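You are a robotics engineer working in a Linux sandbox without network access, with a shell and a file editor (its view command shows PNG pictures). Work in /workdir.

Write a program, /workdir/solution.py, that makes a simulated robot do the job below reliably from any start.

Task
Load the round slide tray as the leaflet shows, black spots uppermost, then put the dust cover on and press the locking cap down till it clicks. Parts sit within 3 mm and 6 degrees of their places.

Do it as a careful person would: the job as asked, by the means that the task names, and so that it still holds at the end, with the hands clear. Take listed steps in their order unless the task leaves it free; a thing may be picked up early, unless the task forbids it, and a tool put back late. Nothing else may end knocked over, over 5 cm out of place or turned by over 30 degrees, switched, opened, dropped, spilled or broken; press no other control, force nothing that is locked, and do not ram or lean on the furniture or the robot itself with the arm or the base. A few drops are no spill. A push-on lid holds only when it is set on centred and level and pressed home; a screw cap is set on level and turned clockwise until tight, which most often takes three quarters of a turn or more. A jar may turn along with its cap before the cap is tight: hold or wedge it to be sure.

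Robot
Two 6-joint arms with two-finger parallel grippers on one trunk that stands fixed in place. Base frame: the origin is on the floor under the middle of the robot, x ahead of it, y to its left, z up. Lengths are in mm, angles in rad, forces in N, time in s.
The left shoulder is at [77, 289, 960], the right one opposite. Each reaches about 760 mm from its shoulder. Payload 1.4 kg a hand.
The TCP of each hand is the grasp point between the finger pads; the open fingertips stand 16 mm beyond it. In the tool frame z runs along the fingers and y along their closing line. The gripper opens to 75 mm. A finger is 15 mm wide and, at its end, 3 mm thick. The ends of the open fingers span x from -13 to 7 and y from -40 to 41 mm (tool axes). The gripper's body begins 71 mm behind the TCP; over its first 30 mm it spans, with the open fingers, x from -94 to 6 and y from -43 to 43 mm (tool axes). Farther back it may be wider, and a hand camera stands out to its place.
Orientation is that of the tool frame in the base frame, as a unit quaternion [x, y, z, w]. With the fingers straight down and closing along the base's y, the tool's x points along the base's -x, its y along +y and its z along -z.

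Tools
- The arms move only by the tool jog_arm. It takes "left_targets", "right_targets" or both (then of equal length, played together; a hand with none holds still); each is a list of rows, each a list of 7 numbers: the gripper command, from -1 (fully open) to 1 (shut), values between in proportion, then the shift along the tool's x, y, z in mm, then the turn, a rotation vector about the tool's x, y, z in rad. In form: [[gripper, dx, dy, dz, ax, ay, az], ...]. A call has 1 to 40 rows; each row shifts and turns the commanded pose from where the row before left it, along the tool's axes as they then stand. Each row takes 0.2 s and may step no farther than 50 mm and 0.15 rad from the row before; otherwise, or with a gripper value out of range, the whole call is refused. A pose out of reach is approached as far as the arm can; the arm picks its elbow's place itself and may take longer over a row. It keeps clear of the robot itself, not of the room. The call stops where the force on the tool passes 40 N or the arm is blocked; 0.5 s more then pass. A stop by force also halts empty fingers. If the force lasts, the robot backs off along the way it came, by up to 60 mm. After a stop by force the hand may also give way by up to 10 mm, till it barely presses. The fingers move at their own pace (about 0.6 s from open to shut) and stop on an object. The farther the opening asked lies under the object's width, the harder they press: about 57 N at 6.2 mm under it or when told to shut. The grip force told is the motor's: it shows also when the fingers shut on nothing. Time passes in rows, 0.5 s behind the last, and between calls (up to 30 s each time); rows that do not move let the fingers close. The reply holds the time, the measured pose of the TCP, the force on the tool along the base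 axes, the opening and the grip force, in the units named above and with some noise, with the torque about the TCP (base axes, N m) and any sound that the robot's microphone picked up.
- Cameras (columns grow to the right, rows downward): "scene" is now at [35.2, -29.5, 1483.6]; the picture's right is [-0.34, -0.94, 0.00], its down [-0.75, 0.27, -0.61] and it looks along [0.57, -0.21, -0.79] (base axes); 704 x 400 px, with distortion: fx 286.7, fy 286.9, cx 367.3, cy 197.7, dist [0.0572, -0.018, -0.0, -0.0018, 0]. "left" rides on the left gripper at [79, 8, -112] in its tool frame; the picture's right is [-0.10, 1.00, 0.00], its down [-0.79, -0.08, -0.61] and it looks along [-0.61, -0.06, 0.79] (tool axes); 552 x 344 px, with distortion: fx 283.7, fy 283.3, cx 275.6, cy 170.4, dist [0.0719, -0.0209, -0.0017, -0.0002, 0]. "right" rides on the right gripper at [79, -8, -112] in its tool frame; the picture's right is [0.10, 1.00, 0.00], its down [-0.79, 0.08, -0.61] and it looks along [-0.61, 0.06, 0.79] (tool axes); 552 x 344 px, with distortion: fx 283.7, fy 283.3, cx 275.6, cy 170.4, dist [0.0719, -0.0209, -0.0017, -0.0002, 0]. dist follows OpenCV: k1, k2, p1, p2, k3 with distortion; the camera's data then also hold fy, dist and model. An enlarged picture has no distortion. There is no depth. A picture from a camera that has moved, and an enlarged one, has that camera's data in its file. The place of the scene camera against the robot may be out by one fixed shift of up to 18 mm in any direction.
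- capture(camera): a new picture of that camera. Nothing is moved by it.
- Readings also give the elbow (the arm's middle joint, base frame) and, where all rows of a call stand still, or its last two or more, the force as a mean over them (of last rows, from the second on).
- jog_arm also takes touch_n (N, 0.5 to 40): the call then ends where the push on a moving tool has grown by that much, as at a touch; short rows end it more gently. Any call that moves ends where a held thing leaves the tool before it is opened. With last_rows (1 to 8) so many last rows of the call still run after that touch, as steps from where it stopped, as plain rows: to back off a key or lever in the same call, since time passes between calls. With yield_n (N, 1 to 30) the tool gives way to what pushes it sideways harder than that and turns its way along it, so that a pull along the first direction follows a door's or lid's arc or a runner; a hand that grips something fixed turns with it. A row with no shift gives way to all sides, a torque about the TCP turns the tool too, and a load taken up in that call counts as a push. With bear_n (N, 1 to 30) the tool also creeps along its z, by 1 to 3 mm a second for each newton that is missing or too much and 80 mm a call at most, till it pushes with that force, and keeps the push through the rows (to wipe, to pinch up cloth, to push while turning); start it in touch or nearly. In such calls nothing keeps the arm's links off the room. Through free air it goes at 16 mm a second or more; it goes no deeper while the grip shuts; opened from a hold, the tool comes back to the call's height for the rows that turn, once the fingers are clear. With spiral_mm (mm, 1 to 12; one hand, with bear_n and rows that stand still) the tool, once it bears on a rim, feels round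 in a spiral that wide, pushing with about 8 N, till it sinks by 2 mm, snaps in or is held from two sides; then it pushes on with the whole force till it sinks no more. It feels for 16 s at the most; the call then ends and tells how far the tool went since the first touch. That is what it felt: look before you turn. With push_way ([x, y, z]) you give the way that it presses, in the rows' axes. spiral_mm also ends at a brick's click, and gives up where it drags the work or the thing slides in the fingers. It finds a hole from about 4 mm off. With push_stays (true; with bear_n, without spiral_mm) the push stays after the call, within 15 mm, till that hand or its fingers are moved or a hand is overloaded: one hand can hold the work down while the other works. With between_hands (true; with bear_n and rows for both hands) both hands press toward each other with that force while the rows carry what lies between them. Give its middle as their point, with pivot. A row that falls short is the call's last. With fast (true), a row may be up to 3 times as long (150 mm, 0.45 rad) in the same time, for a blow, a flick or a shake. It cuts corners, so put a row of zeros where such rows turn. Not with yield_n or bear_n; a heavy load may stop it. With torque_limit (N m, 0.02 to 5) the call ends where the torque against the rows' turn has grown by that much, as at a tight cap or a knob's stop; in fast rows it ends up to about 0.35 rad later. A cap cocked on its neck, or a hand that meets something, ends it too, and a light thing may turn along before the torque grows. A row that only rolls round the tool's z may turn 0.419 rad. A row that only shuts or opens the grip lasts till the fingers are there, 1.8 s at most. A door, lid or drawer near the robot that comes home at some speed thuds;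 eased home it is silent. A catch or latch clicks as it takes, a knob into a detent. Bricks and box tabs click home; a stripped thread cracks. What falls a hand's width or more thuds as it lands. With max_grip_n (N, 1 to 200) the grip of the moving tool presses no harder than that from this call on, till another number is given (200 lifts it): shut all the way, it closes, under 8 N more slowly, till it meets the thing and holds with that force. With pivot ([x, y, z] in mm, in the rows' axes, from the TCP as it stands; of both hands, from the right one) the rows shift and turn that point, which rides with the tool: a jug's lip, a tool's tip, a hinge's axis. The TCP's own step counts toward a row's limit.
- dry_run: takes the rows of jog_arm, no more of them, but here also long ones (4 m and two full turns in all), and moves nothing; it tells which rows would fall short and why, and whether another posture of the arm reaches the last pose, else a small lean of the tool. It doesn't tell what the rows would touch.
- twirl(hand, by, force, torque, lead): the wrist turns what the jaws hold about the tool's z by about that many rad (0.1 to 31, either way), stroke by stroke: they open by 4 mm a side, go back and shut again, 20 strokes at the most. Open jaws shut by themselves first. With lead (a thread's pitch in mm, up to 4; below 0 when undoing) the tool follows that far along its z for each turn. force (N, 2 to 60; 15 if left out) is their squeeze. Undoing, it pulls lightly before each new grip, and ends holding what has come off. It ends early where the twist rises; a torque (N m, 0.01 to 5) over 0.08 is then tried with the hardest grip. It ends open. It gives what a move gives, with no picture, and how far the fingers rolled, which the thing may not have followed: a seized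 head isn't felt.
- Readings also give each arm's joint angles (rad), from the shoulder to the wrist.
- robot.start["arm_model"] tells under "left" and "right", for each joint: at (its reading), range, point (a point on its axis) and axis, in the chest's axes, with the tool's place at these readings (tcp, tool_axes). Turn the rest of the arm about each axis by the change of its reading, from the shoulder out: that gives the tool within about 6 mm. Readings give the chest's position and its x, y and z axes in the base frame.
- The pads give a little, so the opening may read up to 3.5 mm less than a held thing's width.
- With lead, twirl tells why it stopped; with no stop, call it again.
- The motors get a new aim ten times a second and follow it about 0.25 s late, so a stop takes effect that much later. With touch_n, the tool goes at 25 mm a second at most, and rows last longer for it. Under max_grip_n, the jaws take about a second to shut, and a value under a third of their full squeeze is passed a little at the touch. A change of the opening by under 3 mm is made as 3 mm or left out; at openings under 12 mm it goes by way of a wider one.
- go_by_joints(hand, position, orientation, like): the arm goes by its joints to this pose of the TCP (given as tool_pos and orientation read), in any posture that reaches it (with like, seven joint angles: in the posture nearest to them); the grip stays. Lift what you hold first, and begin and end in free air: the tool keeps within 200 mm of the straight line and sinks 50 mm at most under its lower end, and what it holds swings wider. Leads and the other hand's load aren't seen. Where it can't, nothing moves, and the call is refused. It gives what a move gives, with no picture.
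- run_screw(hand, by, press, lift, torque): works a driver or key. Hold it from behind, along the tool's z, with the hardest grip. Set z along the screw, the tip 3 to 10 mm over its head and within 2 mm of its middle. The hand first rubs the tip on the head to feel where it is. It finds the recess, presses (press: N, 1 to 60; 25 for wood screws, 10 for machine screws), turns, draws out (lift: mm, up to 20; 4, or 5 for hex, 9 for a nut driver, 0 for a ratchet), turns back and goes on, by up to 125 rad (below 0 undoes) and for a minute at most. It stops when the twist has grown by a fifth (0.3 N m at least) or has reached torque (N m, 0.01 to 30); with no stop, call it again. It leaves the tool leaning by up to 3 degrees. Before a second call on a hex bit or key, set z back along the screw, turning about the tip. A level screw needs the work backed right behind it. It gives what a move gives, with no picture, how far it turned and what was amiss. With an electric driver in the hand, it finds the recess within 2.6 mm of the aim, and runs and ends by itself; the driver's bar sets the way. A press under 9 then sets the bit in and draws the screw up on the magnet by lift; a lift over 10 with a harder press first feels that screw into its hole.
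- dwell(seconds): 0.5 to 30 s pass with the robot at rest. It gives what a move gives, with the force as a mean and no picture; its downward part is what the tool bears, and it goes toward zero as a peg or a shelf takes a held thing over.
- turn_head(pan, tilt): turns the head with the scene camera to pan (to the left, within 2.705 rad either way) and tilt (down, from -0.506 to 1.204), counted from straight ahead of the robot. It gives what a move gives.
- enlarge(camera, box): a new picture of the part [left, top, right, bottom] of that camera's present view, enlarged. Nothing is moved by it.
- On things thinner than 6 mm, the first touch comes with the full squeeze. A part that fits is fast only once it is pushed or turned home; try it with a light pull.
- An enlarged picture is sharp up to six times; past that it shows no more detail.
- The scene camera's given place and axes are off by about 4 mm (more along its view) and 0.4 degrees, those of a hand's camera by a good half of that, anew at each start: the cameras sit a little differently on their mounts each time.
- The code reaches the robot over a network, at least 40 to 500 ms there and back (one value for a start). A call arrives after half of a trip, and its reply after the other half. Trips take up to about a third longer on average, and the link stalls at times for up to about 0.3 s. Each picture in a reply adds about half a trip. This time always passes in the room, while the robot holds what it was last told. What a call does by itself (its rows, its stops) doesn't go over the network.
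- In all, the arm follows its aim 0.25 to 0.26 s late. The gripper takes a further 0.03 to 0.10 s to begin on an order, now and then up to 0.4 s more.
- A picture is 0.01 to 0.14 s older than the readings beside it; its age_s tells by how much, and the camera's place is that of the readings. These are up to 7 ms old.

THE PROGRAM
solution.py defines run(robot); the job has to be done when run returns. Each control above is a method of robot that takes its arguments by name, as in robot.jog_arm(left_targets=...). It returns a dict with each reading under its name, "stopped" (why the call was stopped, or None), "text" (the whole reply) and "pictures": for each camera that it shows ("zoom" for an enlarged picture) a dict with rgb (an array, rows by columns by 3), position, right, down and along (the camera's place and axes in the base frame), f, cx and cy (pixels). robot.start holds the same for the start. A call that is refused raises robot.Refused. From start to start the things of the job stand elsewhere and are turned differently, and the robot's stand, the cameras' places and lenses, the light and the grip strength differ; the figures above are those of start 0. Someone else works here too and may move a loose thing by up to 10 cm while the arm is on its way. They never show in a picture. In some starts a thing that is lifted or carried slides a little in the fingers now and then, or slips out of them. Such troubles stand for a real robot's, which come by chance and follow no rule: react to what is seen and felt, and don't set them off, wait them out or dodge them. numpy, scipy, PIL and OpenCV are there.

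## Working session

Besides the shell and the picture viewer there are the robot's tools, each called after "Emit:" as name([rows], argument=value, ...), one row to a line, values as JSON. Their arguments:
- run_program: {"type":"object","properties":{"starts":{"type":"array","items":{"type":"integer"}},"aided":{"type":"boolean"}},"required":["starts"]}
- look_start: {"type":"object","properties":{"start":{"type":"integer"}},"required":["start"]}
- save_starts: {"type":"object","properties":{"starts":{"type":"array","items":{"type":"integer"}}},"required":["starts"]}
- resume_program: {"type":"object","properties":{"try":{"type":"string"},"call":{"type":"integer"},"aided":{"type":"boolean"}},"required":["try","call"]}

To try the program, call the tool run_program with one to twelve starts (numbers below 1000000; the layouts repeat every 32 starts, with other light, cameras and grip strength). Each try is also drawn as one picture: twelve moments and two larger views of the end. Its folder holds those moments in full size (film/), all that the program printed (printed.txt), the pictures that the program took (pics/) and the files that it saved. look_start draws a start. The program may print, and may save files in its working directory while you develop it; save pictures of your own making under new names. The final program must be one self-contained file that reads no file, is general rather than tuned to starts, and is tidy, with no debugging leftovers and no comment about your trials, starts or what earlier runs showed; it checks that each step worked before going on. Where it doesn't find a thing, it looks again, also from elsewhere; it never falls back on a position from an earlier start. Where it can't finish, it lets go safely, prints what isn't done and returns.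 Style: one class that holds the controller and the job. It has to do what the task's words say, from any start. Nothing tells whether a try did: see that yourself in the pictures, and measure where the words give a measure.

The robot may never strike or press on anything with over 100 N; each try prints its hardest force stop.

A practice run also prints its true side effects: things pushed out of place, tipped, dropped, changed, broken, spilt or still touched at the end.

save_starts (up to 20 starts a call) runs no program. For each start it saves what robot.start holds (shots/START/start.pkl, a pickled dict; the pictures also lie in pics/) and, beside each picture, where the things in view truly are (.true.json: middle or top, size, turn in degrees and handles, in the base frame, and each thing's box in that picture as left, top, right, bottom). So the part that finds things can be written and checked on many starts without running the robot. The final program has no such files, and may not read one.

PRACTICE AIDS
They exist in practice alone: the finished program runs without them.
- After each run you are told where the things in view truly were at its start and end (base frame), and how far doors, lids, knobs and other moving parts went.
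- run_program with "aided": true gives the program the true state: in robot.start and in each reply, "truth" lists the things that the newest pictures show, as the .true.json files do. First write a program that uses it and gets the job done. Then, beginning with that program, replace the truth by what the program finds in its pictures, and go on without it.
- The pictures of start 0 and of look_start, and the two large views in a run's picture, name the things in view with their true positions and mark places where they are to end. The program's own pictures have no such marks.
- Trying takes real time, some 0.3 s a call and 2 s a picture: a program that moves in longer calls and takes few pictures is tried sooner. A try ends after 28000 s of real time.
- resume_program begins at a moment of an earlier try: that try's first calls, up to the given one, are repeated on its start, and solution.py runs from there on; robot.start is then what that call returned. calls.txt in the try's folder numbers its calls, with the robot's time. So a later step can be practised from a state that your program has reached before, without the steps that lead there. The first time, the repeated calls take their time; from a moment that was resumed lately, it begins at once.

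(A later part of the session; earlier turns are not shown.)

```bash
cd /workdir/dev; cat p3_arm.py p4_ctrl.py
```

```text
# ---------------------------------------------------------------- the arms

JOINTS = [0, 1, 3, 4, 5, 6]

# The point of the tool that takes hold.
PINCH = np.array([0.0, 0.0, 11.0])
# Balls (x, y, z, radius) that enclose a hand with its camera and wrist, in the tool frame.
HAND_BALLS = np.array([(-3, 0, 0, 14), (-25, 0, -35, 32), (-44, 0, -85, 56), (-44, 0, -140, 45), (-44, 0, -190, 50),
                       (-44, 0, -240, 50), (35, 0, -120, 22), (79, 0, -112, 20)], float)
# The front corner of the plate that the arms stand on.
PLATE = np.array([152.0, 405.0, 900.0])


def make_arm(start, hand):
    model = start["arm_model"][hand]
    chest = frame(start["chest position"], square(np.array(start["chest axes"]).T))
    return SimpleNamespace(
        at=np.array(model["at"])[JOINTS], limits=np.array(model["range"])[JOINTS],
        points=apply(chest, np.array(model["point"])[JOINTS]),
        axes=unit(np.array(model["axis"])[JOINTS]) @ chest[:3, :3].T,
        tool=chest @ frame(model["tcp"], square(np.array(model["tool_axes"]).T)))


def forward(arm, joints):
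    """The tool's pose, and how it shifts and turns with each joint."""
    pose, points, axes = np.eye(4), np.zeros((6, 3)), np.zeros((6, 3))
    for i, (point, axis) in enumerate(zip(arm.points, arm.axes)):
        points[i], axes[i] = apply(pose, point), pose[:3, :3] @ axis
        rotation = turn(axis * (joints[i] - arm.at[i]))
        pose = pose @ frame(point - rotation @ point, rotation)
    pose = pose @ arm.tool
    return pose, np.vstack([np.cross(axes, pose[:3, 3] - points).T, axes.T])


def solve_joints(arm, pose, guess=None):
    """Joint angles for a pose of the tool, with the elbow up; None if it is out of reach."""
    if guess is None:
        guess = [heading(pose[:3, 3] - arm.points[0]) * arm.axes[0, 2], 0.8, 1.2, 0.7, 1.57, 0.0]
    joints, scale = np.array(guess, float), np.array([1.0] * 3 + [200.0] * 3)
    for _ in range(30):
        now, slope = forward(arm, joints)
        miss = np.r_[pose[:3, 3] - now[:3, 3], turn_of(pose[:3, :3] @ now[:3, :3].T)] * scale
        if np.linalg.norm(miss) < 0.05:
            return joints
        slope = slope * scale[:, None]
        step = np.linalg.solve(slope.T @ slope + 20 * np.eye(6), slope.T @ miss)
        joints = joints + step * min(1, 0.5 / np.abs(step).max())
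        joints[2] = max(joints[2], 0.28)
    return None


def hand_gap(first, second):
    """The free space between two hands with these poses."""
    apart = np.linalg.norm(apply(first, HAND_BALLS[:, :3])[:, None] - apply(second, HAND_BALLS[:, :3]), axis=2)
    return (apart - HAND_BALLS[:, 3:] - HAND_BALLS[:, 3]).min()


def taking(point, azimuth, tilt):
    """The pose of a tool that takes hold at this point."""
    return frame(point, pointing(azimuth, tilt)) @ frame(-PINCH)


def eased(count):
    """Shares of a way, in so many steps, with a soft start and end."""
    even = np.arange(1, count + 1) / count
    return even if count < 3 else 0.35 * even + 0.65 * (1 - np.cos(math.pi * even)) / 2


def between(first, last, share):
    step = step_of(inverse(first) @ last)
    return first @ nudge(step * share)


# ---------------------------------------------------------------- controller and job

HANDS = ("left", "right")
OTHER = {"left": "right", "right": "left"}
THINGS = ("tray", "rack", "cover", "cap") + ORDER

# What is estimated for an arm, with its scatter before the first look: the joints' offsets and
# gains, the foot's shift, the camera's shift and turn on its mount, and the tool's play, which
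# changes as the arm moves. SAG is how far each joint gives per mm of lever beyond LEVER.
OFFSETS, GAINS, FOOT, MOUNT, PLAY = slice(0, 6), slice(6, 12), slice(12, 15), slice(15, 21), slice(21, 27)
ARM_DOUBT = np.array([0.015, 0.01, 0.01, 0.03, 0.035, 0.045] + [0.007] * 6 + [8, 5, 2]
                     + [1.7] * 3 + [0.003] * 3 + [0.9] * 3 + [0.003] * 3)
SAG, LEVER = np.array([0, 1.7e-5, 2.1e-5, 5e-5, 0, 0]), np.array([0, 400, 280, 120, 0, 0])
DOUBTS = {"left": ARM_DOUBT, "right": ARM_DOUBT, "scene": [10.0] * 3 + [0.006] * 3, "table": [2.0],
          **{thing: [0.0] * 6 for thing in THINGS}}

# How far a thing may shift and turn in its own frame, by what carries it.
ON_TABLE = np.array([25.0, 25.0, 0, 0, 0, 0.12])
IN_SLOT = np.array([4.0, 0.7, 2.0, 0.03, 0.04, 0.015])
IN_PINCH = np.array([4.0, 0.15, 4.0, 0.006, 0.12, 0.006])
IN_GRIP = np.array([2.5, 2.5, 2.5, 0.04, 0.04, 0])
ON_PIN = np.array([2.0, 2.0, 8.0, 0.04, 0.04, 0])

# The least count and share of edge points that must agree for a thing to count as seen.
SEEN = {"tray": (40, 0.5), "rack": (30, 0.6), "cover": (25, 0.5), "cap": (14, 0.55), **dict.fromkeys(ORDER, (12, 0.5))}

# The height at which a hand crosses the table.
CROSSING = TABLE + 160
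# Where things are held: a slide in its own frame, the others by height over their foot.
SLIDE_HOLD, PIN_HOLD = np.array([0, 0, 16.0]), 75.0
HOLDS, WIDTHS = {"cover": 28.5, "cap": 13.0}, {"cover": 2 * KNOB_R, "cap": 2 * CAP_R}
# Ever flatter grips on a far cover's knob: tilt in degrees, height, how far short of its middle, least elbow bend.
FLAT_GRIPS = ((50, 29, 0, 0.7), (55, 29, 0, 0.6), (60, 31, 0, 0.5), (63, 33, 0, 0.45), (66, 36, 0, 0.36),
              (66, 36, 5, 0.36), (66, 36, 10, 0.36), (66, 36, 15, 0.34))
# The heights at which the cover and the cap end on the tray.
ON_TRAY = {"cover": 42.0, "cap": 76.0}


def name_of(thing):
    return thing + " slide" if thing in ORDER else thing


class SlideTrayJob:
    """Keeps an estimate of the arms and the parts, moves the arms by it, and does the job's steps."""

    def __init__(self, robot):
        self.robot, self.now = robot, robot.start
        self.arms = {hand: make_arm(robot.start, hand) for hand in HANDS}
        self.read, self.clicked = {}, False
        self.take(robot.start)
        self.aim = dict(self.read)
        self.lead = {hand: np.zeros(6) for hand in HANDS}
        self.jaws = {hand: robot.start[hand + "_width"] for hand in HANDS}
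        self.lens = {hand: make_view(robot.start["pictures"][hand]) for hand in HANDS}
        self.mounts = {hand: inverse(self.read[hand]) @ self.lens[hand].pose for hand in HANDS}
        for hand in HANDS:
            self.lens[hand].camera = hand
        ends = np.cumsum([len(doubt) for doubt in DOUBTS.values()])
        self.part = {name: np.arange(end - len(doubt), end) for (name, doubt), end in zip(DOUBTS.items(), ends)}
        self.forget()

    # ------------------------------------------------------------ the estimate

    def forget(self):
        self.doubt = np.diag(np.concatenate(list(DOUBTS.values())) ** 2)
        self.state = np.zeros(len(self.doubt))
        self.carrier, self.rest, self.freedom, self.origin = {}, {}, {}, {}
        self.racked, self.loaded, self.astray = dict.fromkeys(range(8), "any"), [], set()

    def take(self, reply):
        self.now = reply
        self.clicked |= any(sound in str(reply.get("heard")) for sound in ("snap", "click"))
        for hand in HANDS:
            rotation = Rotation.from_quat(reply[hand + "_orientation"]).as_matrix()
            self.read[hand] = frame(reply[hand + "_tool_pos"], rotation)

    def joints(self, hand):
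        return np.array(self.now[hand + "_joint angles"])[JOINTS]

    def correction(self, hand, joints, state):
        """Takes a pose of the tool as it is read to where it truly is."""
        arm, values = self.arms[hand], state[self.part[hand]]
        read, slope = forward(arm, joints)
        error = values[OFFSETS] + values[GAINS] * (joints - arm.at) - SAG * (slope[2] + LEVER)
        return frame(values[FOOT]) @ forward(arm, joints + error)[0] @ inverse(read)

    def place(self, thing, state=None):
        """The true pose of a hand, the table or a thing."""
        state = self.state if state is None else state
        values = state[self.part[thing]]
        if thing == "table":
            return frame(Z * (TABLE + values[0]))
        if thing in HANDS:
            return self.correction(thing, self.joints(thing), state) @ self.read[thing] @ nudge(values[PLAY])
        return self.place(self.carrier[thing], state) @ self.rest[thing] @ nudge(values)

    def spot(self, thing):
        return self.place(thing)[:3, 3]

    def held(self, hand):
        return next((thing for thing, carrier in self.carrier.items() if carrier == hand), None)

    def put(self, thing, carrier, pose, freedom, share=1.0, pivot=(0, 0, 0)):
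        """Believe a thing to have this pose on a carrier, to within a share of its freedom about a pivot."""
        if carrier == "table" and thing not in ORDER:
            pose = upright([*pose[:2, 3], self.spot("table")[2]], heading(pose[:3, 0]))
        lever = np.eye(6)
        lever[:3, 3:] = np.cross(pivot, np.eye(3)).T
        self.carrier[thing], self.rest[thing] = carrier, inverse(self.place(carrier)) @ pose
        self.freedom[thing] = lever @ np.diag(freedom ** 2) @ lever.T
        part = self.part[thing]
        self.state[part] = self.doubt[part, :] = self.doubt[:, part] = 0
        self.loosen(thing, share)

    def loosen(self, thing, share):
        """Allow that a thing has moved by this share of its freedom."""
        self.doubt[np.ix_(self.part[thing], self.part[thing])] += self.freedom[thing] * share ** 2

    def forget_play(self, hand, before):
        step = step_of(inverse(before) @ self.read[hand])
        kept = math.exp(-(np.linalg.norm(step[:3]) + 200 * np.linalg.norm(step[3:])) / 200)
        part = self.part[hand][PLAY]
        self.state[part] *= kept
        self.doubt[part, :] *= kept
        self.doubt[:, part] *= kept
        self.doubt[part, part] += (1 - kept ** 2) * ARM_DOUBT[PLAY] ** 2

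    def eye(self, view, state):
        """The true pose of the camera that took the latest picture."""
        values = state[self.part[view.camera]]
        if view.camera == "scene":
            return frame(values[:3]) @ view.read @ frame(rotation=turn(values[3:]))
        return self.place(view.camera, state) @ self.mounts[view.camera] @ nudge(values[MOUNT])

    def sight(self, view, thing, state):
        """A thing's pose in a camera's frame, and how that changes with the estimate."""
        chain = [thing]
        while chain[-1] in self.carrier:
            chain.append(self.carrier[chain[-1]])
        eye, pose = self.eye(view, state), self.place(thing, state)
        slope = np.zeros((6, len(state)))
        for name in {view.camera, *chain}:
            for i in self.part[name]:
                other = state + 1e-4 * (np.arange(len(state)) == i)
                moved_eye = self.eye(view, other) if name == view.camera else eye
                moved_pose = self.place(thing, other) if name in chain else pose
                slope[:, i] = step_of(inverse(pose) @ eye @ inverse(moved_eye) @ moved_pose) / 1e-4
        return inverse(eye) @ pose, slope

    def learn(self, view, thing, fit):
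        """Work a fit into the estimate by an iterated Kalman step; a large surprise means the thing has moved."""
        measured = inverse(view.pose) @ fit.pose
        noise = np.diag([0.8 if view.camera == "scene" else 0.25] * 3 + [0.002 if thing == "tray" else 0.006] * 3) ** 2
        state = self.state
        for _ in range(2):
            seen, slope = self.sight(view, thing, state)
            miss = step_of(inverse(seen) @ measured) + slope @ (state - self.state)
            for share in (0, 0.3, 1, 3) if state is self.state else (0,):
                self.loosen(thing, share)
                trust = np.linalg.solve(np.eye(6) + fit.firmness @ (slope @ self.doubt @ slope.T + noise), fit.firmness)
                self.trace("surprise", share, miss @ trust @ miss)
                if miss @ trust @ miss < 20:
                    break
            gain = self.doubt @ slope.T @ trust
            state = self.state + gain @ miss
        self.state = state
        self.doubt = self.doubt - gain @ slope @ self.doubt
        self.doubt = (self.doubt + self.doubt.T) / 2
        view.pose = self.eye(view, state)

    def trace(self, *args):
        pass

    # ------------------------------------------------------------ looking

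    def picture(self, camera, box=None):
        if box is None:
            view = make_view(self.robot.capture(camera=camera)["pictures"][camera])
        else:
            view = make_view(self.robot.enlarge(camera=camera, box=box)["pictures"]["zoom"])
        view.camera, view.read = camera, view.pose
        if camera in HANDS:
            self.read[camera] = view.read @ inverse(self.mounts[camera])
        view.pose = self.eye(view, self.state)
        self.mask(view)
        return view

    def close_up(self, view, points, margin):
        """A new picture of the part of an earlier view that holds these points, no finer than the models."""
        if view.camera in HANDS:
            view.pose = self.eye(view, self.state)
        size, pixels = np.array(view.clear.shape[::-1]), project(view, points)
        scale = view.f[0] / np.linalg.norm(points.mean(0) - view.pose[:3, 3])
        share = max(((np.ptp(pixels, axis=0) + 2 * margin * scale) / size).max(), 0.4 * scale, 1 / 6)
        if share > 0.75:
            return self.picture(view.camera)
        corner = np.clip((pixels.min(0) + pixels.max(0) - share * size) / 2, 0, size * (1 - share))
        return self.picture(view.camera, np.r_[corner, corner + share * size].astype(int).tolist())

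    def mask(self, view, sought=None):
        """Mark what the hands and their loads hide in a picture."""
        view.clear[:] = 1
        for hand in HANDS:
            load, tool = self.held(hand), self.place(hand)
            pieces = [apply(tool, piece) for piece in hand_pieces(max(self.now[hand + "_width"], 3.0))]
            if load and load == sought and hand == view.camera and load != "cover":
                pieces = []
            if load not in (None, sought, "cover"):
                pieces.append(apply(self.place(load), corners(load)))
            for piece in pieces:
                if apply(inverse(view.pose), piece)[:, 2].min() > 5:
                    blank(view, piece, 5 if hand == view.camera else 3)

    def outline(self, view, thing):
        """A thing's edge model, less what other things hide."""
        if thing not in ORDER:
            return {"tray": lambda eye: tray_edges(eye, self.loaded), "rack": lambda eye: rack_edges(eye, self.racked),
                    "cover": cover_edges, "cap": cap_edges}[thing]
        back = inverse(self.place(thing))
        others = [back @ self.place(colour) for colour in ORDER if colour != thing]
        to_tray, to_rack = (inverse(back @ self.place(name)) for name in ("tray", "rack"))
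        to_tool = inverse(back @ self.place(view.camera)) if self.carrier[thing] == view.camera else None

        def model(eye):
            edges = slide_edges(eye, thing)
            points = edges[:, :3]
            hidden = (np.abs(apply(to_rack, points)) < [RACK_HALF + 2, 145, RACK_TOP + 2]).all(1)
< truncated 15 characters > radius, top in ((TRAY_R, RIM_TOP + 1), (HUB_R + 1, HUB_TOP + 1), (PIN_R + 1, PIN_TOP + 1)):
                hidden |= behind_post(apply(to_tray, points), apply(to_tray, eye), radius, top)
            for other in others:
                hidden |= behind_slide(points, eye, other, 1.0)
            if to_tool is not None:
                hidden |= (apply(to_tool, points) @ [0.85, 0, 0.53]) < 15
            return edges[~hidden]
        return model

    def measure(self, view, thing):
        """Fit a thing to a picture near where it is believed to be.

        Gives True if it is seen there, False if it isn't, and None if too little of it could be in sight.
        """
        self.mask(view, thing)
        model, (seen, slope) = self.outline(view, thing), self.sight(view, thing, self.state)
        if in_sight(view, apply(self.place(thing), model(inverse(seen)[:3, 3])[:, :3])).sum() < 1.4 * SEEN[thing][0]:
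            self.trace("out of sight", thing)
            return None
        spread = slope @ self.doubt @ slope.T + self.freedom[thing] / 2 + np.diag([0.6] * 3 + [0.004] * 3) ** 2
        fit = match(view, self.place(thing), model, spread)
        self.trace("fit", view, thing, fit, model)
        if fit.agree < SEEN[thing][0] or fit.share < SEEN[thing][1]:
            return False
        if thing == "tray" and self.carrier.get("cover", "table") == "table":
            steps = tray_steps(view, fit.pose, self.loaded)
            if steps:
                self.trace("steps", steps)
                fit = match(view, fit.pose @ upright(0 * Z, steps * PITCH), model, spread)
                self.put(thing, "table", fit.pose, ON_TABLE)
                if fit.share < SEEN[thing][1]:
                    return False
        self.learn(view, thing, fit)
        return True

    def look(self, hand, *things):
        """Measure these things in one picture of a hand's camera; gives the first that is missing, if any."""
        points = np.vstack([apply(self.place(thing), corners(thing)) for thing in things])
        view = self.close_up(self.lens[hand], points, 25)
        return next((thing for thing in things if self.measure(view, thing) is False), None)

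    def check(self, hand, *things):
        """Look at these things, and break off the step if one that isn't in a hand has gone."""
        missing = self.look(hand, *things)
        if missing and self.carrier[missing] not in HANDS:
            self.astray.add(missing)
            raise InterruptedError(f"the {name_of(missing)} is not where it was")

    def seek(self, thing, view, centre, half):
        """Search a square of the table in a picture and check the likely places in close-ups.

        Gives the thing's place by that camera's own data, or None.
        """
        parts, yaws = pattern(thing, self.racked)
        if thing == "tray" and thing in self.carrier:
            yaws = [heading(self.place(thing)[:3, 0])]
        taken = [self.spot(name) for name in ("tray", "cover") if name in self.carrier and name != thing]
        for guess in search(view, parts, yaws, centre, half, 5):
            if any(np.linalg.norm((guess[:3, 3] - spot)[:2]) < TRAY_R for spot in taken):
                continue
            close = self.close_up(view, apply(guess, corners(thing)), 70)
            for pose in search(close, parts, yaws, guess[:3, 3], 50, 3, 2.0):
                for yaw in (0, 10, -10) if thing == "tray" else (0,):
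                    saved = self.state.copy(), self.doubt.copy(), dict(self.rest), dict(self.carrier)
                    self.put(thing, "table", pose @ upright(0 * Z, yaw * DEG), ON_TABLE, 0.3)
                    if self.measure(close, thing) and (thing != "rack" or self.sort_rack(close)):
                        self.astray.discard(thing)
                        return apply(close.read @ inverse(close.pose), self.spot(thing))
                    self.state, self.doubt, self.rest, self.carrier = saved
                    close.pose = self.eye(close, self.state)
        return None

    def sort_rack(self, view):
        """Tell the slides in the rack apart, or check those that are known."""
        rack = self.place("rack")
        if "any" not in self.racked.values():
            return all(slide_shows(view, rack @ berth(i), colour) > 0.3 for i, colour in self.racked.items())
        table = np.array([[slide_shows(view, rack @ berth(i), colour) for colour in ORDER] for i in range(8)])
        slots, colours = linear_sum_assignment(-table)
        if table[slots, colours].min() < 0.3:
            return False
        self.racked = {int(i): ORDER[k] for i, k in zip(slots, colours)}
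        for i, colour in self.racked.items():
            self.put(colour, "rack", rack @ berth(i), IN_SLOT, 0.4)
        return True

    def find(self, thing):
        """Find a thing on the table with the scene camera, or failing that with the hands' cameras."""
        self.trace("find", thing)
        centre, half = (self.spot(thing), 200) if thing in self.carrier else (np.array([450, 0, TABLE]), 640)
        centre = np.r_[centre[:2], TABLE]
        self.park()
        for pan, tilt in ((0.0, 1.0), (-0.5, 1.1), (0.5, 1.1)):
            self.take(self.robot.turn_head(pan=pan, tilt=tilt))
            spot = self.seek(thing, self.picture("scene"), centre, half)
            if spot is not None:
                return spot
        for hand in HANDS:
            foot = self.arms[hand].points[0]
            for point in (centre, np.r_[foot[:2] + [380, 0], TABLE], np.r_[foot[:2] * [1, 1.4] + [160, 0], TABLE]):
                pose = self.viewpoint(hand, point, 400)
                if pose is not None:
                    self.reach(hand, pose)
                    spot = self.seek(thing, self.picture(hand), centre, half)
                    if spot is not None:
                        return spot
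            self.park(hand)
        raise RuntimeError(f"the {name_of(thing)} was not found")

    def inspect(self, hand, thing, swing=0.0, tilt=20 * DEG, distance=260):
        """Take a hand's camera to a thing on the table, if it can get a view of it, and check it."""
        pose = self.viewpoint(hand, self.spot(thing) + Z * 20, distance, swing, tilt)
        if pose is not None:
            self.reach(hand, pose)
            self.check(hand, thing)

    # ------------------------------------------------------------ choosing poses

    def command(self, hand, pose, guess=None):
        """The pose to read and the joint angles at which the tool truly has this pose; no angles if out of reach."""
        joints = solve_joints(self.arms[hand], pose, guess)
        if joints is None:
            return inverse(self.correction(hand, self.joints(hand), self.state)) @ pose, None
        read = inverse(self.correction(hand, joints, self.state)) @ pose
        return read, solve_joints(self.arms[hand], read, joints)

    def room(self, points, but=None):
        """How far each of these points is from the things on the table."""
        things = [thing for thing, carrier in self.carrier.items() if carrier == "table" and thing != but]
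        return np.min([distance_to(thing, apply(inverse(self.place(thing)), points)) for thing in things]
                      + [np.full(len(points), np.inf)], axis=0)

    def reachable(self, hand, *poses, slack=0.1, bend=0.55, low=False):
        """Whether the arm has these poses clear of everything, with this slack in its joints and bend in its elbow.

        A low pose may have the hand's camera just over the table.
        """
        arm = self.arms[hand]
        for pose in poses:
            balls, radii = apply(pose, HAND_BALLS[:, :3]), HAND_BALLS[:, 3]
            to_plate = np.linalg.norm(np.maximum(np.abs(balls) - PLATE, 0), axis=1)
            to_foot = np.linalg.norm((balls - arm.points[0])[:, :2], axis=1) - 65
            to_things = np.minimum(balls[2:, 2] - TABLE + 15 * low, self.room(balls[2:]))
            if (np.minimum(to_plate, to_foot) - radii).min() < 12 or (to_things - radii[2:]).min() < 6:
                return False
        for pose in poses:
            joints = self.command(hand, pose)[1]
            if joints is None or joints[2] < bend or np.r_[joints - arm.limits[:, 0], arm.limits[:, 1] - joints].min() < slack:
                return False
        return True

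    def bearing(self, hand, point):
        return heading(point - self.arms[hand].points[0])

    def distance(self, hand, thing):
        return np.linalg.norm((self.spot(thing) - self.arms[hand].points[0])[:2])

    def viewpoint(self, hand, point, distance, swing=0.0, tilt=20 * DEG, apart_from=None):
        """A pose within reach whose camera has this point in the clear part of its picture, or None."""
        mount = self.mounts[hand]
        target = apply(mount, unit(np.array([0, -0.3, 1])) * distance)
        ways = [(a, b) for a in np.arange(-90, 91, 15) * DEG for b in np.arange(-30, 51, 10) * DEG]
        for other_swing, other_tilt in sorted(ways, key=lambda way: abs(way[0] - swing) + 1.2 * abs(way[1] - tilt)):
            rotation = pointing(self.bearing(hand, point) + other_swing, other_tilt)
            pose = frame(point - rotation @ target, rotation)
            if pose[2, 3] > TABLE + 95 and (apart_from is None or hand_gap(pose, apart_from) > 110):
                if self.reachable(hand, pose):
                    return pose
        return None

    # ------------------------------------------------------------ moving

    def jog(self, hand, poses, rest=2, **options):
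        """Play commanded poses as rows; breaks off the step if the arm is stopped or a load is lost."""
        rows, before = [], self.read[hand]
        for pose in list(poses) + [None] * rest:
            start = self.aim[hand]
            pose = start if pose is None else pose
            step = step_of(inverse(start) @ pose)
            count = int(max(np.linalg.norm(step[:3]) / 48, np.linalg.norm(step[3:]) / 0.145)) + 1
            for share in np.arange(1, count + 1) / count:
                stop = between(start, pose, share)
                rows.append([np.clip(1 - self.jaws[hand] / 37.5, -1, 1), *step_of(inverse(self.aim[hand]) @ stop)])
                self.aim[hand] = stop
        for first in range(0, len(rows), 40):
            self.take(self.robot.jog_arm(**{hand + "_targets": np.round(rows[first:first + 40], 6).tolist()}, **options))
            if self.now["stopped"]:
                self.trace("stopped", self.now["stopped"])
                self.aim[hand], self.lead[hand] = self.read[hand], np.zeros(6)
                break
        self.forget_play(hand, before)
        for side in HANDS:
            load = self.held(side)
            if load and self.now[side + "_width"] < (0.8 if load in ORDER else 10):
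                self.put(load, "table", self.place(load), ON_TABLE)
                self.astray.add(load)
                raise InterruptedError(f"the {name_of(load)} slipped out of the {side} hand")
        if self.now["stopped"]:
            raise InterruptedError(f"the {hand} arm was stopped: {self.now['stopped']}")

    def move(self, hand, *poses, pace=12.0, **options):
        """Take the tool in straight lines through these true poses."""
        way, last, lead = [], self.aim[hand], self.lead[hand]
        for pose in poses:
            goal = frame(lead[:3]) @ self.command(hand, pose, self.joints(hand))[0] @ frame(rotation=turn(lead[3:]))
            step = step_of(inverse(last) @ goal)
            count = int(max(np.linalg.norm(step[:3]), 250 * np.linalg.norm(step[3:])) / pace) + 1
            way += [between(last, goal, share) for share in eased(count)]
            last = goal
        self.jog(hand, way, **options)

    def reach(self, hand, pose, pace=32.0):
        """Cross the table to a true pose: up, over by the joints' way, and down."""
        arm, here = self.arms[hand], self.place(hand)
        stops = [pose]
        if np.linalg.norm((pose - here)[:2, 3]) > 40:
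            first, last = (raised(end, max(0, CROSSING - end[2, 3])) for end in (here, pose))
            middle = between(first, last, 0.5)
            stops = [stop for stop in (first, middle, last) if self.reachable(hand, stop, slack=0.03, bend=0.4)] + stops
        joints = [solve_joints(arm, self.aim[hand], self.joints(hand))] + [self.command(hand, stop)[1] for stop in stops]
        if joints[-1] is None:
            raise RuntimeError(f"a pose is out of the {hand} arm's reach")
        joints = np.array([self.joints(hand) if angles is None else angles for angles in joints])
        steps = [step_of(inverse(forward(arm, a)[0]) @ forward(arm, b)[0]) for a, b in zip(joints, joints[1:])]
        lengths = [max(np.linalg.norm(step[:3]), 330 * np.linalg.norm(step[3:]), 0.01) for step in steps]
        marks = np.r_[0, np.cumsum(np.maximum(lengths, 250 * np.abs(np.diff(joints, axis=0)).max(1)))]
        way = [forward(arm, [np.interp(share * marks[-1], marks, column) for column in joints.T])[0]
               for share in eased(int(marks[-1] / pace) + 1)]
        self.lead[hand] = np.zeros(6)
        self.jog(hand, way, rest=3)

    def settle(self, hand, pose, within, gaps=(14, 6), point=PINCH, back=Z, twist=0.022):
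        """Bring a point of the tool to where the pose has it, within (across, closing line, height).

        The tool trails its command by the joints' friction, which stays alike while they keep their
        direction; so it halts at these gaps before the pose to learn how far the command must lead.
        """
        across = unit(np.cross(pose[:3, 1], Z))
        axes = np.array([across, np.cross(Z, across), Z])
        for gap in (*gaps, 0, 0, 0, 0):
            goal = frame(back * gap) @ pose
            self.move(hand, goal, rest=1)
            tool = self.place(hand)
            miss = axes @ (apply(goal, point) - apply(tool, point))
            lean = turn_of(tool[:3, :3].T @ goal[:3, :3])
            self.trace("settle", gap, miss, lean)
            if not gap and np.all(np.abs(miss) <= within) and np.linalg.norm(lean) < twist:
                return True
            miss = np.clip(miss, -8, 8) * (1 if gap else np.abs(miss) > np.array(within) * 0.6)
            self.lead[hand] = self.lead[hand] + 0.75 * np.r_[miss @ axes - tool[:3, :3] @ np.cross(lean, point), lean]
        return False

    def grip(self, hand, width, force=200):
        self.jaws[hand] = width
        self.jog(hand, [], rest=1, max_grip_n=force)
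        return self.now[hand + "_width"]

    def park(self, *hands):
        """Take hands (by default both) up and aside, out of the scene camera's way."""
        for hand in hands or HANDS:
            azimuth = (50 if hand == "left" else -50) * DEG
            foot = self.arms[hand].points[0] * [1, 1, 0]
            pose = frame(foot + 230 * radial(np.array(azimuth)) + Z * (TABLE + 330), pointing(azimuth, 30 * DEG))
            if np.linalg.norm(self.spot(hand) - pose[:3, 3]) > 25:
                self.reach(hand, pose)
```

```bash
cd /workdir/dev; cat p5_job.py; cat build.sh full.py wrap.py
```

```text
    def withdraw(self):
        """Get clear after a mishap: a hand without a load opens, and a low hand rises."""
        for hand in HANDS:
            if self.spot(hand)[2] < TABLE + 135:
                if not self.held(hand):
                    self.grip(hand, min(self.now[hand + "_width"] + 10, 75))
                self.move(hand, raised(self.place(hand), 65))

    # ------------------------------------------------------------ holding things

    def close_on(self, hand, thing, grasp, width, within, back=None):
        """Go to a grasp, by default along the fingers, and shut them; breaks off unless they meet this width."""
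        self.settle(hand, grasp, within, (22, 8), back=-grasp[:3, 2] if back is None else back)
        read = self.grip(hand, 0)
        self.trace("gripped", thing, read)
        if not max(width - 5, 0.8) < read < width + 3:
            self.astray.add(thing if self.carrier[thing] == "table" else self.carrier[thing])
            raise InterruptedError(f"the {hand} hand missed the {name_of(thing)}")

    def carrying(self, thing, pose):
        """The pose of the tool that brings a held thing to this pose."""
        return pose @ inverse(self.place(thing)) @ self.place(self.carrier[thing])

    def bring(self, thing, pose, within, gaps, point):
        """Lower a held thing till this point of it is within tolerances of where the pose has it."""
        goal = self.carrying(thing, pose)
        return self.settle(self.carrier[thing], goal, within, gaps, apply(inverse(goal) @ pose, point))

    def watch(self, hand, *things):
        """Measure things with the free hand's camera, as nearly along the working hand's closing line as it can."""
        other, point = OTHER[hand], self.spot(things[-1])
        swing = np.clip(wrap(2 * (heading(self.place(hand)[:3, 1]) - self.bearing(other, point))) / 2, -0.6, 0.6)
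        for distance in (400, 470, 540):
            pose = self.viewpoint(other, point, distance, swing, 25 * DEG, self.place(hand))
            if pose is not None:
                if np.linalg.norm(self.spot(other) - pose[:3, 3]) > 45 or hand_gap(self.place(other), self.place(hand)) < 85:
                    self.reach(other, pose)
                self.look(other, *things)
                return
        self.trace("no watcher")

    def lead_in(self, thing, base, target, mouth, point, within):
        """Carry a held thing over its target pose on a base, and lower it there.

        At the height mouth over the target, this point of the thing is about to enter its slot or
        meet the pin. If the thing is held up there, it is lifted and aimed again.
        """
        hand, shift = self.carrier[thing], np.zeros(2)

        def over(height, shift=(0, 0)):
            return self.place(base) @ target @ frame([*shift, height])

        def miss(height):
            return apply(inverse(over(height)) @ self.place(thing), point) - point

        self.reach(hand, self.carrying(thing, over(mouth + 60)))
        self.check(hand, base, thing)
        for attempt in range(8):
            if attempt % 2 == 0:
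                self.bring(thing, over(mouth + 16), (9, 9, 9), (12,), point)
                self.watch(hand, base, thing)
                self.check(hand, base, thing)
            self.bring(thing, over(mouth + 5, shift), (*within, 4.0), (5,), point)
            self.move(hand, self.carrying(thing, over(mouth - 13, shift)), pace=5)
            self.trace("entered", miss(mouth - 13))
            if miss(mouth - 13)[2] < 7:
                self.bring(thing, over(-0.5), (3, 3, 1.5 if thing in ORDER else 4), (), point)
                self.check(hand, base)
                self.trace("down", miss(0))
                if np.all(np.abs(miss(0)) < (4.5, 4, 9)):
                    return
                raise InterruptedError(f"the {name_of(thing)} did not go into its place")
            shift = np.clip(shift / 2 - 0.4 * miss(mouth - 13)[:2], -1.5, 1.5)
            self.move(hand, self.carrying(thing, over(mouth + 25)))
        raise InterruptedError(f"the {name_of(thing)} is held up over its place")

    def release(self, thing, base, target, width, freedom):
        """Let go of a thing, back off, and give its step from the target as the cameras see it."""
        hand = self.carrier[thing]
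        self.put(thing, base, self.place(base) @ target, freedom, 0.5)
        self.grip(hand, width)
        self.move(hand, backed(self.place(hand), 55))
        self.check(hand, base, thing)
        self.watch(hand, base, thing)
        return self.offset(thing, base, target)

    def offset(self, thing, base, target):
        return step_of(inverse(self.place(base) @ target) @ self.place(thing))

    # ------------------------------------------------------------ the tray

    def survey(self):
        """Learn the arms' errors from views of the tray, which must stay put meanwhile, and find all parts."""
        self.forget()
        before = self.find("tray")
        for hand in HANDS:
            for swing, tilt in ((0, 15), (40, 20), (-40, 30)):
                self.inspect(hand, "tray", swing * DEG, tilt * DEG)
            self.park(hand)
        if np.linalg.norm(self.find("tray") - before) > 8:
            raise InterruptedError("the tray was moved")
        for thing in ("rack", "cover", "cap"):
            self.find(thing)

    def pin_arc(self, hand, stroke, tilt):
        """The poses of a tool that turns the tray by its pin."""
        point = self.spot("tray") + Z * PIN_HOLD
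        return [taking(point, self.bearing(hand, point) + swing, tilt) for swing in np.linspace(-stroke / 2, stroke / 2, 9)]

    def plan_turn(self, angle):
        """The hand, stroke and tilt for as much of this turn as an arm can make with a well bent elbow."""
        for most, bend in ((1.7, 1.0), (1.1, 1.0), (0.6, 1.0), (0.6, 0.7)):
            for tilt in np.arange(15, 66, 10) * DEG:
                for hand in sorted(HANDS, key=lambda hand: self.distance(hand, "tray")):
                    poses = self.pin_arc(hand, np.clip(angle, -most, most), tilt)
                    if self.reachable(hand, *poses[::2], backed(poses[0], 80), backed(poses[-1], 60), bend=bend):
                        return hand, np.clip(angle, -most, most), tilt
        raise RuntimeError("no arm can turn the tray")

    def turn_tray(self, angle):
        """Lift the tray a little by its pin and turn it, by as much of this angle as one stroke allows."""
        hand, stroke, tilt = self.plan_turn(angle)
        self.trace("turn", hand, stroke / DEG, tilt / DEG)
        self.park(OTHER[hand])
        self.grip(hand, 40)
        self.reach(hand, backed(self.pin_arc(hand, stroke, tilt)[0], 80))
        self.check(hand, "tray")
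        poses = self.pin_arc(hand, stroke, tilt)
        self.close_on(hand, "tray", poses[0], 2 * PIN_R, (2, 2, 2.5))
        before, lead = self.place(hand), self.lead[hand]
        self.astray.add("tray")
        self.lead[hand] = lead + np.r_[7 * radial(np.array(self.bearing(hand, before[:3, 3]))) + 15 * Z, 0, 0, 0]
        self.settle(hand, raised(poses[0], 5), (4, 4, 2.5), (), twist=0.1)
        self.move(hand, *(raised(pose, 5) for pose in poses[1:]), pace=30)
        self.trace("rise", apply(self.place(hand), PINCH) - apply(before, PINCH))
        self.move(hand, raised(poses[-1], -4), pace=6)
        self.lead[hand] = lead
        self.move(hand, poses[-1])
        self.trace("rise", apply(self.place(hand), PINCH) - apply(before, PINCH))
        self.put("tray", "table", self.place(hand) @ inverse(before) @ self.place("tray"), ON_TABLE, 0.4)
        self.astray.discard("tray")
        self.grip(hand, 40)
        self.move(hand, backed(self.place(hand), 60))
        self.inspect(hand, "tray", stroke / 2)

    # ------------------------------------------------------------ the slides

    def facings(self, hand, tilt, bend):
        """The swings, from the line of the arm, at which it can set a slide into the tray."""
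        tray, swings = self.spot("tray"), []
        for swing in np.arange(-40, 41, 10) * DEG:
            azimuth = self.bearing(hand, tray) + swing
            pose = taking(apply(upright(tray, azimuth + math.pi) @ seat(0), SLIDE_HOLD), azimuth, tilt)
            if self.reachable(hand, pose, raised(pose, 90), bend=bend):
                swings.append(swing)
        return swings

    def slide_grasp(self, hand, colour, tilt):
        """The tool's pose at a standing slide, pointing along it and away from the arm."""
        pose, bearing = self.place(colour), self.bearing(hand, self.spot(colour))
        return taking(apply(pose, SLIDE_HOLD), bearing + wrap(2 * (heading(pose[:3, 0]) - bearing)) / 2, tilt)

    def turn_for(self, hand, slot, swings):
        """By how much the tray must be turned for this slot to face the hand at one of these swings."""
        swing = wrap(heading((self.place("tray") @ seat(slot))[:3, 0]) - self.bearing(hand, self.spot("tray")))
        return 0.0 if np.abs(np.array(swings) - swing).min() < 0.09 else wrap(swings[-1 - (len(swings) > 2)] - swing)

    def plan_slide(self, slot):
        """The hand and tilt that best suit a slot's slide, and by how much the tray must first be turned."""
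        colour, ways = ORDER[slot], []
        for bend, least, steepest in ((0.8, 4, 55), (0.55, 3, 60), (0.45, 1, 65)):
            for hand in HANDS:
                for tilt in np.arange(10, steepest + 1, 5) * DEG:
                    grasp = self.slide_grasp(hand, colour, tilt)
                    if self.reachable(hand, grasp, backed(grasp, 55), raised(grasp, 70), bend=bend):
                        swings = self.facings(hand, tilt, bend)
                        if len(swings) >= least:
                            angle = self.turn_for(hand, slot, swings)
                            askew = abs(wrap(heading(grasp[:3, 2]) - self.bearing(hand, grasp[:3, 3])))
                            cost = abs(tilt - 25 * DEG) + 0.3 * askew - 0.04 * len(swings) + 0.15 * bool(angle)
                            ways.append((cost, hand, tilt, angle))
            if ways:
                return min(ways)[1:]
        raise RuntimeError(f"no arm can take the {colour} slide to the tray")

    def pick_slide(self, hand, colour, tilt):
        """Pinch a standing slide near its top and lift it out."""
        base = self.carrier[colour]
        self.park(OTHER[hand])
        self.grip(hand, 24 if base == "rack" else 14)
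        self.reach(hand, backed(self.slide_grasp(hand, colour, tilt), 55))
        self.check(hand, base, colour)
        grasp = self.slide_grasp(hand, colour, tilt)
        self.close_on(hand, colour, grasp, SLIDE_THICK, (2.0, 1.0, 2.0))
        self.check(hand, base)
        tool = self.place(hand)
        local = inverse(tool) @ self.place(colour)
        if np.linalg.norm(apply(local, SLIDE_HOLD) - PINCH) > 9:
            raise InterruptedError(f"the {hand} hand is not where the {colour} slide is")
        up = unit(local[:3, 2] * [1, 0, 1])
        self.origin[colour] = base, inverse(self.place(base)) @ self.place(colour)
        self.put(colour, hand, tool @ frame(local[:3, 3] * [1, 0, 1], np.c_[np.cross(Y, up), Y, up]), IN_PINCH, 0.3, SLIDE_HOLD)
        self.racked = {index: other for index, other in self.racked.items() if other != colour}
        self.loaded = [slot for slot in self.loaded if ORDER[slot] != colour]
        self.move(hand, raised(grasp, 25), raised(grasp, 70))

    def insert_slide(self, slot):
        """Lower the held slide into its slot, a little toward the outer wall, and let go of it."""
        colour = ORDER[slot]
        self.lead_in(colour, "tray", seat(slot) @ frame(-0.4 * X), RIM_TOP - SLOT_FLOOR, -Z * SLIDE / 2, (1.0, 0.7))
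        self.loaded.append(slot)
        miss = self.release(colour, "tray", seat(slot), 13, IN_SLOT)
        self.trace("seated", colour, miss[:3], miss[3:] / DEG)

    def seated(self, slot):
        if slot not in self.loaded:
            return False
        miss = inverse(self.place("tray") @ seat(slot)) @ self.place(ORDER[slot])
        return np.linalg.norm(miss[:3, 3]) < 2.5 and miss[2, 2] > math.cos(5 * DEG)

    def load(self, slot):
        """Do what this slot's slide needs next, until it is seen to sit in it."""
        colour = ORDER[slot]
        for _ in range(12):
            if self.seated(slot):
                return
            if self.carrier[colour] in HANDS:
                self.insert_slide(slot)
                continue
            hand, tilt, angle = self.plan_slide(slot)
            self.trace("plan", colour, hand, tilt / DEG, angle / DEG)
            if angle:
                self.turn_tray(angle)
            else:
                self.pick_slide(hand, colour, tilt)
        raise RuntimeError(f"the {colour} slide could not be seated")

    # ------------------------------------------------------------ the cover and the cap

    def round_grasp(self, hand, thing, spot, tilt, bend, opening=0.0):
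        """The least swung pose at which the tool can hold a round thing that stands at this spot, or None."""
        point = spot + Z * HOLDS[thing]
        for swing in sorted(np.arange(-90, 91, 15) * DEG, key=abs):
            pose = taking(point, self.bearing(hand, point) + swing, tilt)
            fingers = apply(pose, [(x, side * (opening / 2 + 6), 8) for x in (0, -20) for side in (1, -1)])
            if (not opening or self.room(fingers, thing).min() > 10) and self.reachable(
                    hand, pose, backed(pose, 50), raised(pose, 70), bend=bend):
                return pose
        return None

    def plan_round(self, thing):
        """The hand and tilt that best suit taking a round thing to the pin, or None."""
        for bend in (0.8, 0.55):
            for tilt in sorted(np.arange(-30, 56, 5) * DEG, key=lambda tilt: abs(tilt - 16 * DEG)):
                for hand in sorted(HANDS, key=lambda hand: self.distance(hand, thing)):
                    if max(self.distance(hand, thing), self.distance(hand, "tray")) < 760 and all(
                            self.round_grasp(hand, thing, spot, tilt, bend, opening) is not None for spot, opening in
                            ((self.spot(thing), WIDTHS[thing] + 26), (self.spot("tray") + Z * ON_TRAY[thing], 0))):
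                        return hand, tilt
        return None

    def drag_cover(self):
        """Draw a cover that lies at the end of the reach nearer, holding its knob with the hand almost level."""
        hand = min(HANDS, key=lambda hand: self.distance(hand, "cover"))
        self.park(OTHER[hand])
        self.grip(hand, 66)
        self.inspect(hand, "cover", 0, 40 * DEG)
        spot, bearing = self.spot("cover"), self.bearing(hand, self.spot("cover"))
        out = radial(np.array(bearing))
        ways = [-length * radial(np.array(bearing + swing * DEG)) for length in (110, 80, 50) for swing in (0, 15, -15, 30, -30)]
        for tilt, hold, short, bend in FLAT_GRIPS:
            grasp = taking(spot - short * out + Z * hold, bearing, tilt * DEG)
            for way in ways if self.reachable(hand, grasp, bend=bend, low=True) else ():
                end = frame(way + 4 * Z) @ grasp
                if self.room(np.array([spot + way]), "cover")[0] > COVER_R + 12 and self.reachable(hand, end, low=True):
                    self.trace("drag", hand, tilt, short, way)
                    self.reach(hand, frame(30 * Z - 70 * out) @ grasp)
                    self.close_on(hand, "cover", grasp, 2 * KNOB_R - 2 - short / 2, (6, 2, 2), unit(0.3 * Z - out))
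                    self.trace("dragging", apply(self.place(hand), PINCH) - spot, self.joints(hand))
                    self.astray.add("cover")
                    self.move(hand, end, pace=6)
                    self.trace("dragging", apply(self.place(hand), PINCH) - spot, self.now[hand + "_width"])
                    self.grip(hand, 66)
                    self.move(hand, raised(end, 60))
                    self.find("cover")
                    self.trace("dragged", self.spot("cover") - spot)
                    return

    def pick_round(self, hand, thing, tilt):
        """Grip the cover by its knob or the cap by its sides, and lift it clear of the robot."""
        hold, width = HOLDS[thing], WIDTHS[thing]
        self.park(OTHER[hand])
        self.grip(hand, width + 26)
        azimuth = heading(self.round_grasp(hand, thing, self.spot(thing), tilt, 0.55, width + 26)[:3, 1]) - math.pi / 2
        self.inspect(hand, thing, wrap(azimuth - self.bearing(hand, self.spot(thing))), tilt, 230)
        grasp = taking(self.spot(thing) + Z * hold, azimuth, tilt)
        if not self.reachable(hand, grasp, slack=0.05, bend=0.45):
            raise InterruptedError(f"the {thing} must be taken in another way")
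        self.reach(hand, backed(grasp, 50))
        self.check(hand, thing)
        grasp = taking(self.spot(thing) + Z * hold, azimuth, tilt)
        self.close_on(hand, thing, grasp, width, (1.5, 1.5, 1.5))
        pose = self.place(thing)
        self.origin[thing] = "table", inverse(self.place("table")) @ pose
        aside = apply(inverse(self.place(hand)), apply(pose, Z * hold))[1]
        self.put(thing, hand, frame(-aside * self.place(hand)[:3, 1]) @ pose, IN_GRIP, 0.4, Z * hold)
        self.move(hand, raised(grasp, 65))
        away = (pose[:3, 3] - np.clip(pose[:3, 3], -PLATE, PLATE)) * [1, 1, 0]
        short = corners(thing)[-1, 0] + 25 - np.linalg.norm(away)
        if short > 0:
            self.move(hand, frame(short * unit(away + 0.01 * X)) @ raised(grasp, 65))

    def set_on_pin(self, thing, mouth):
        """Take the cover or the cap, unless it is in a hand already, and lower it over the pin; gives its target."""
        if self.carrier[thing] not in HANDS:
            plan = self.plan_round(thing)
            if not plan:
                raise RuntimeError(f"no arm can take the {thing} to the tray")
            self.trace("plan", thing, plan[0], plan[1] / DEG)
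            self.pick_round(plan[0], thing, plan[1])
        hand, spot = self.carrier[thing], self.spot("tray") + Z * ON_TRAY[thing]
        tool = self.place(hand)
        tilt = math.atan2(-tool[2, 0], -tool[2, 2])
        goal = self.round_grasp(hand, thing, spot, tilt, 0.4)
        if goal is None:
            raise RuntimeError(f"the {hand} arm can't take the {thing} to the tray")
        yaw = heading(self.place(thing)[:3, 0]) + heading(goal[:3, 1]) - heading(tool[:3, 1])
        target = inverse(self.place("tray")) @ upright(spot, yaw)
        self.lead_in(thing, "tray", target, mouth - ON_TRAY[thing], Z * 10, (1.0, 1.0))
        return target

    def fit_cover(self):
        for _ in range(3):
            if self.carrier["cover"] == "table" and min(self.distance(hand, "cover") for hand in HANDS) > 660:
                self.drag_cover()
        if self.carrier["cover"] != "tray":
            target = self.set_on_pin("cover", PIN_TOP - 16)
            miss = self.release("cover", "tray", target, 66, ON_PIN)
            self.trace("cover at", miss[:3], miss[3:] / DEG)

    def lock_cap(self):
        self.clicked = False
        target = self.set_on_pin("cap", PIN_TOP)
        hand = self.carrier["cap"]
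        for depth in range(12, 100, 12):
            if self.clicked or self.now[hand + "_wrist_force"][2] > 30:
                break
            self.move(hand, self.carrying("cap", raised(self.place("tray") @ target, -depth)))
            self.trace("press", depth, self.now[hand + "_wrist_force"], self.offset("cap", "tray", target)[:3])
        self.move(hand, self.carrying("cap", raised(self.place("tray") @ target, 1)))
        if not self.clicked:
            raise InterruptedError("the cap did not click")
        miss = self.release("cap", "tray", target, 52, ON_PIN)
        self.trace("cap at", miss[:3], miss[3:] / DEG)

    # ------------------------------------------------------------ the job

    def persist(self, step, *details):
        """Do a step; after a mishap get clear, find what has gone astray and go on from there."""
        for attempt in range(8):
            try:
                if attempt:
                    self.withdraw()
                for thing in [thing for thing in THINGS if thing in self.astray and step != self.survey]:
                    self.find(thing)
                return step(*details)
            except InterruptedError as mishap:
                self.trace("MISHAP", mishap)
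                print(f"Mishap: {mishap}.")
        raise RuntimeError("too many mishaps")

    def work(self):
        self.persist(self.survey)
        for slot in range(len(ORDER)):
            self.persist(self.load, slot)
        self.persist(self.fit_cover)
        self.persist(self.lock_cap)
        self.persist(self.park)
cd /workdir/dev; cat p[0-9]_*.py > sol.py
import sys; sys.path.insert(0,'/workdir/dev')
from wrap import *
def run(robot): dev(robot,lambda j: j.work())
import sys,pickle,time,copy,traceback; sys.path.insert(0,'/workdir/dev')
from sol import *
np.set_printoptions(precision=1,suppress=True,linewidth=190)
NAMES={'tray':'round slide tray','cover':'dust cover','cap':'locking cap','rack':'slide sorter',**{c:c+' slide' for c in ORDER}}
class Spy:
    def __init__(s,robot): s.r=robot; s.start=robot.start; s.Refused=robot.Refused; s.n=0; s.truth={}
    def __getattr__(s,name):
        f=getattr(s.r,name)
        def g(**k):
            out=f(**k); s.n+=1
            for t in out.get('truth') or []: s.truth[t['name']]=t
            for line in out['text'].split('\n'):
                if not line.startswith(('clock','left_','right_','chest','head pan','left joints','right joints')) and name not in('capture','enlarge') and line.strip(): print('   TEXT',s.n,line[:400])
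            return out
        return g
class Dev(SlideTrayJob):
    verbose=True
    def __init__(s,robot,snap=None):
        s.log=[]
        if snap: s.robot=Spy(robot); s.now=robot.start; s.restore(snap)
        else: super().__init__(Spy(robot))
    def picture(s,camera,box=None):
        v=super().picture(camera,box); s.log.append(dict(view=v,tag=' '+camera[0],now={k:x for k,x in s.now.items() if k not in('text','pictures')},marks=[],
            places={t:s.place(t) for t in HANDS+tuple(s.carrier)},pose0=v.pose.copy(),loaded=list(s.loaded),racked=dict(s.racked),truth=copy.deepcopy(s.robot.truth),snap=s.snap())); return v
    def snap(s): return copy.deepcopy({k:v for k,v in s.__dict__.items() if k not in('log','robot','now','lens','jog')})
    def tag(s,t,**k): s.log[-1]['tag']+=t; s.log[-1].update(k)
    def trace(s,kind,*a):
        if kind=='fit':
            view,thing,fit,model=a; i=[x['view'] is view for x in s.log].index(True); e=s.log[i]
            e['tag']+=' '+thing; e['marks'].append(project(view,apply(fit.pose,model(apply(inverse(fit.pose),view.pose[:3,3]))[:,:3])))
            d=step_of(inverse(s.place(thing))@fit.pose)
            print(f"#{i} {view.camera} {thing} n={fit.agree} share={fit.share:.2f}",d[:3],d[3:]/DEG)
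        elif kind=='settle':
            if s.verbose: print('    settle',a[0],a[1],a[2]/DEG)
        elif kind=='surprise':
            if a[1]>20: print('    surprise',a[0],round(a[1]))
        elif kind=='MISHAP':
            print(f"[{s.robot.n}] t={s.now['clock']} MISHAP",*a); s.mark('mishap')
            for c in ('left','right','scene'): s.picture(c)
        elif kind=='stopped':
            print(f'[{s.robot.n}] STOPPED',s.now['stopped'])
        else: print(f"[{s.robot.n}] t={s.now['clock']}",kind,*[np.round(x,2) if isinstance(x,(float,np.ndarray)) else x for x in a])
    def save(s):
        for e in s.log:
            v=e['view']; v.smooth=None; v.layers={}
        pickle.dump(s.log,open('log.pkl','wb'))
    def mark(s,name):
        pickle.dump(s.snap()|dict(lens=s.lens),open(f'snap_{s.robot.n}_{name}.pkl','wb')); s.trace('MARK',name)
    def restore(s,path):
        now=s.now; s.__dict__.update(pickle.load(open(path,'rb'))); s.take(now); s.robot.n=int(path.split('snap_')[1].split('_')[0])
    def load(s,slot):
        s.mark(f'slot{slot}'); return super().load(slot)
    def fit_cover(s):
        s.mark('cover'); return super().fit_cover()
    def lock_cap(s):
        s.mark('cap'); return super().lock_cap()
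    def cal(s):
        for h in HANDS:
            x=s.state[s.part[h]]; print(h,'off',x[OFFSETS]/DEG,'gain%',x[GAINS]*100,'foot',x[FOOT],'mount',x[MOUNT][:3],x[MOUNT][3:]/DEG)
        print('scene',s.state[s.part['scene']][:3],'table',s.state[s.part['table']])
def dev(robot,go,snap=None):
    out=sys.stdout; sys.stdout=open('trace.txt','w',buffering=1); j=Dev(robot,snap); t0=time.process_time()
    try:
        go(j)
    except Exception: traceback.print_exc(file=sys.stdout); print(traceback.format_exc()[-300:],file=out)
    finally:
        if j.now['clock']<1e9 and 'cap at' not in open('trace.txt').read():
            for c in ('left','right','scene'): j.picture(c)
        j.cal(); print('cpu',time.process_time()-t0,'clock',j.now['clock'],'calls',j.robot.n,'pics',len(j.log)); j.save(); sys.stdout=out
```

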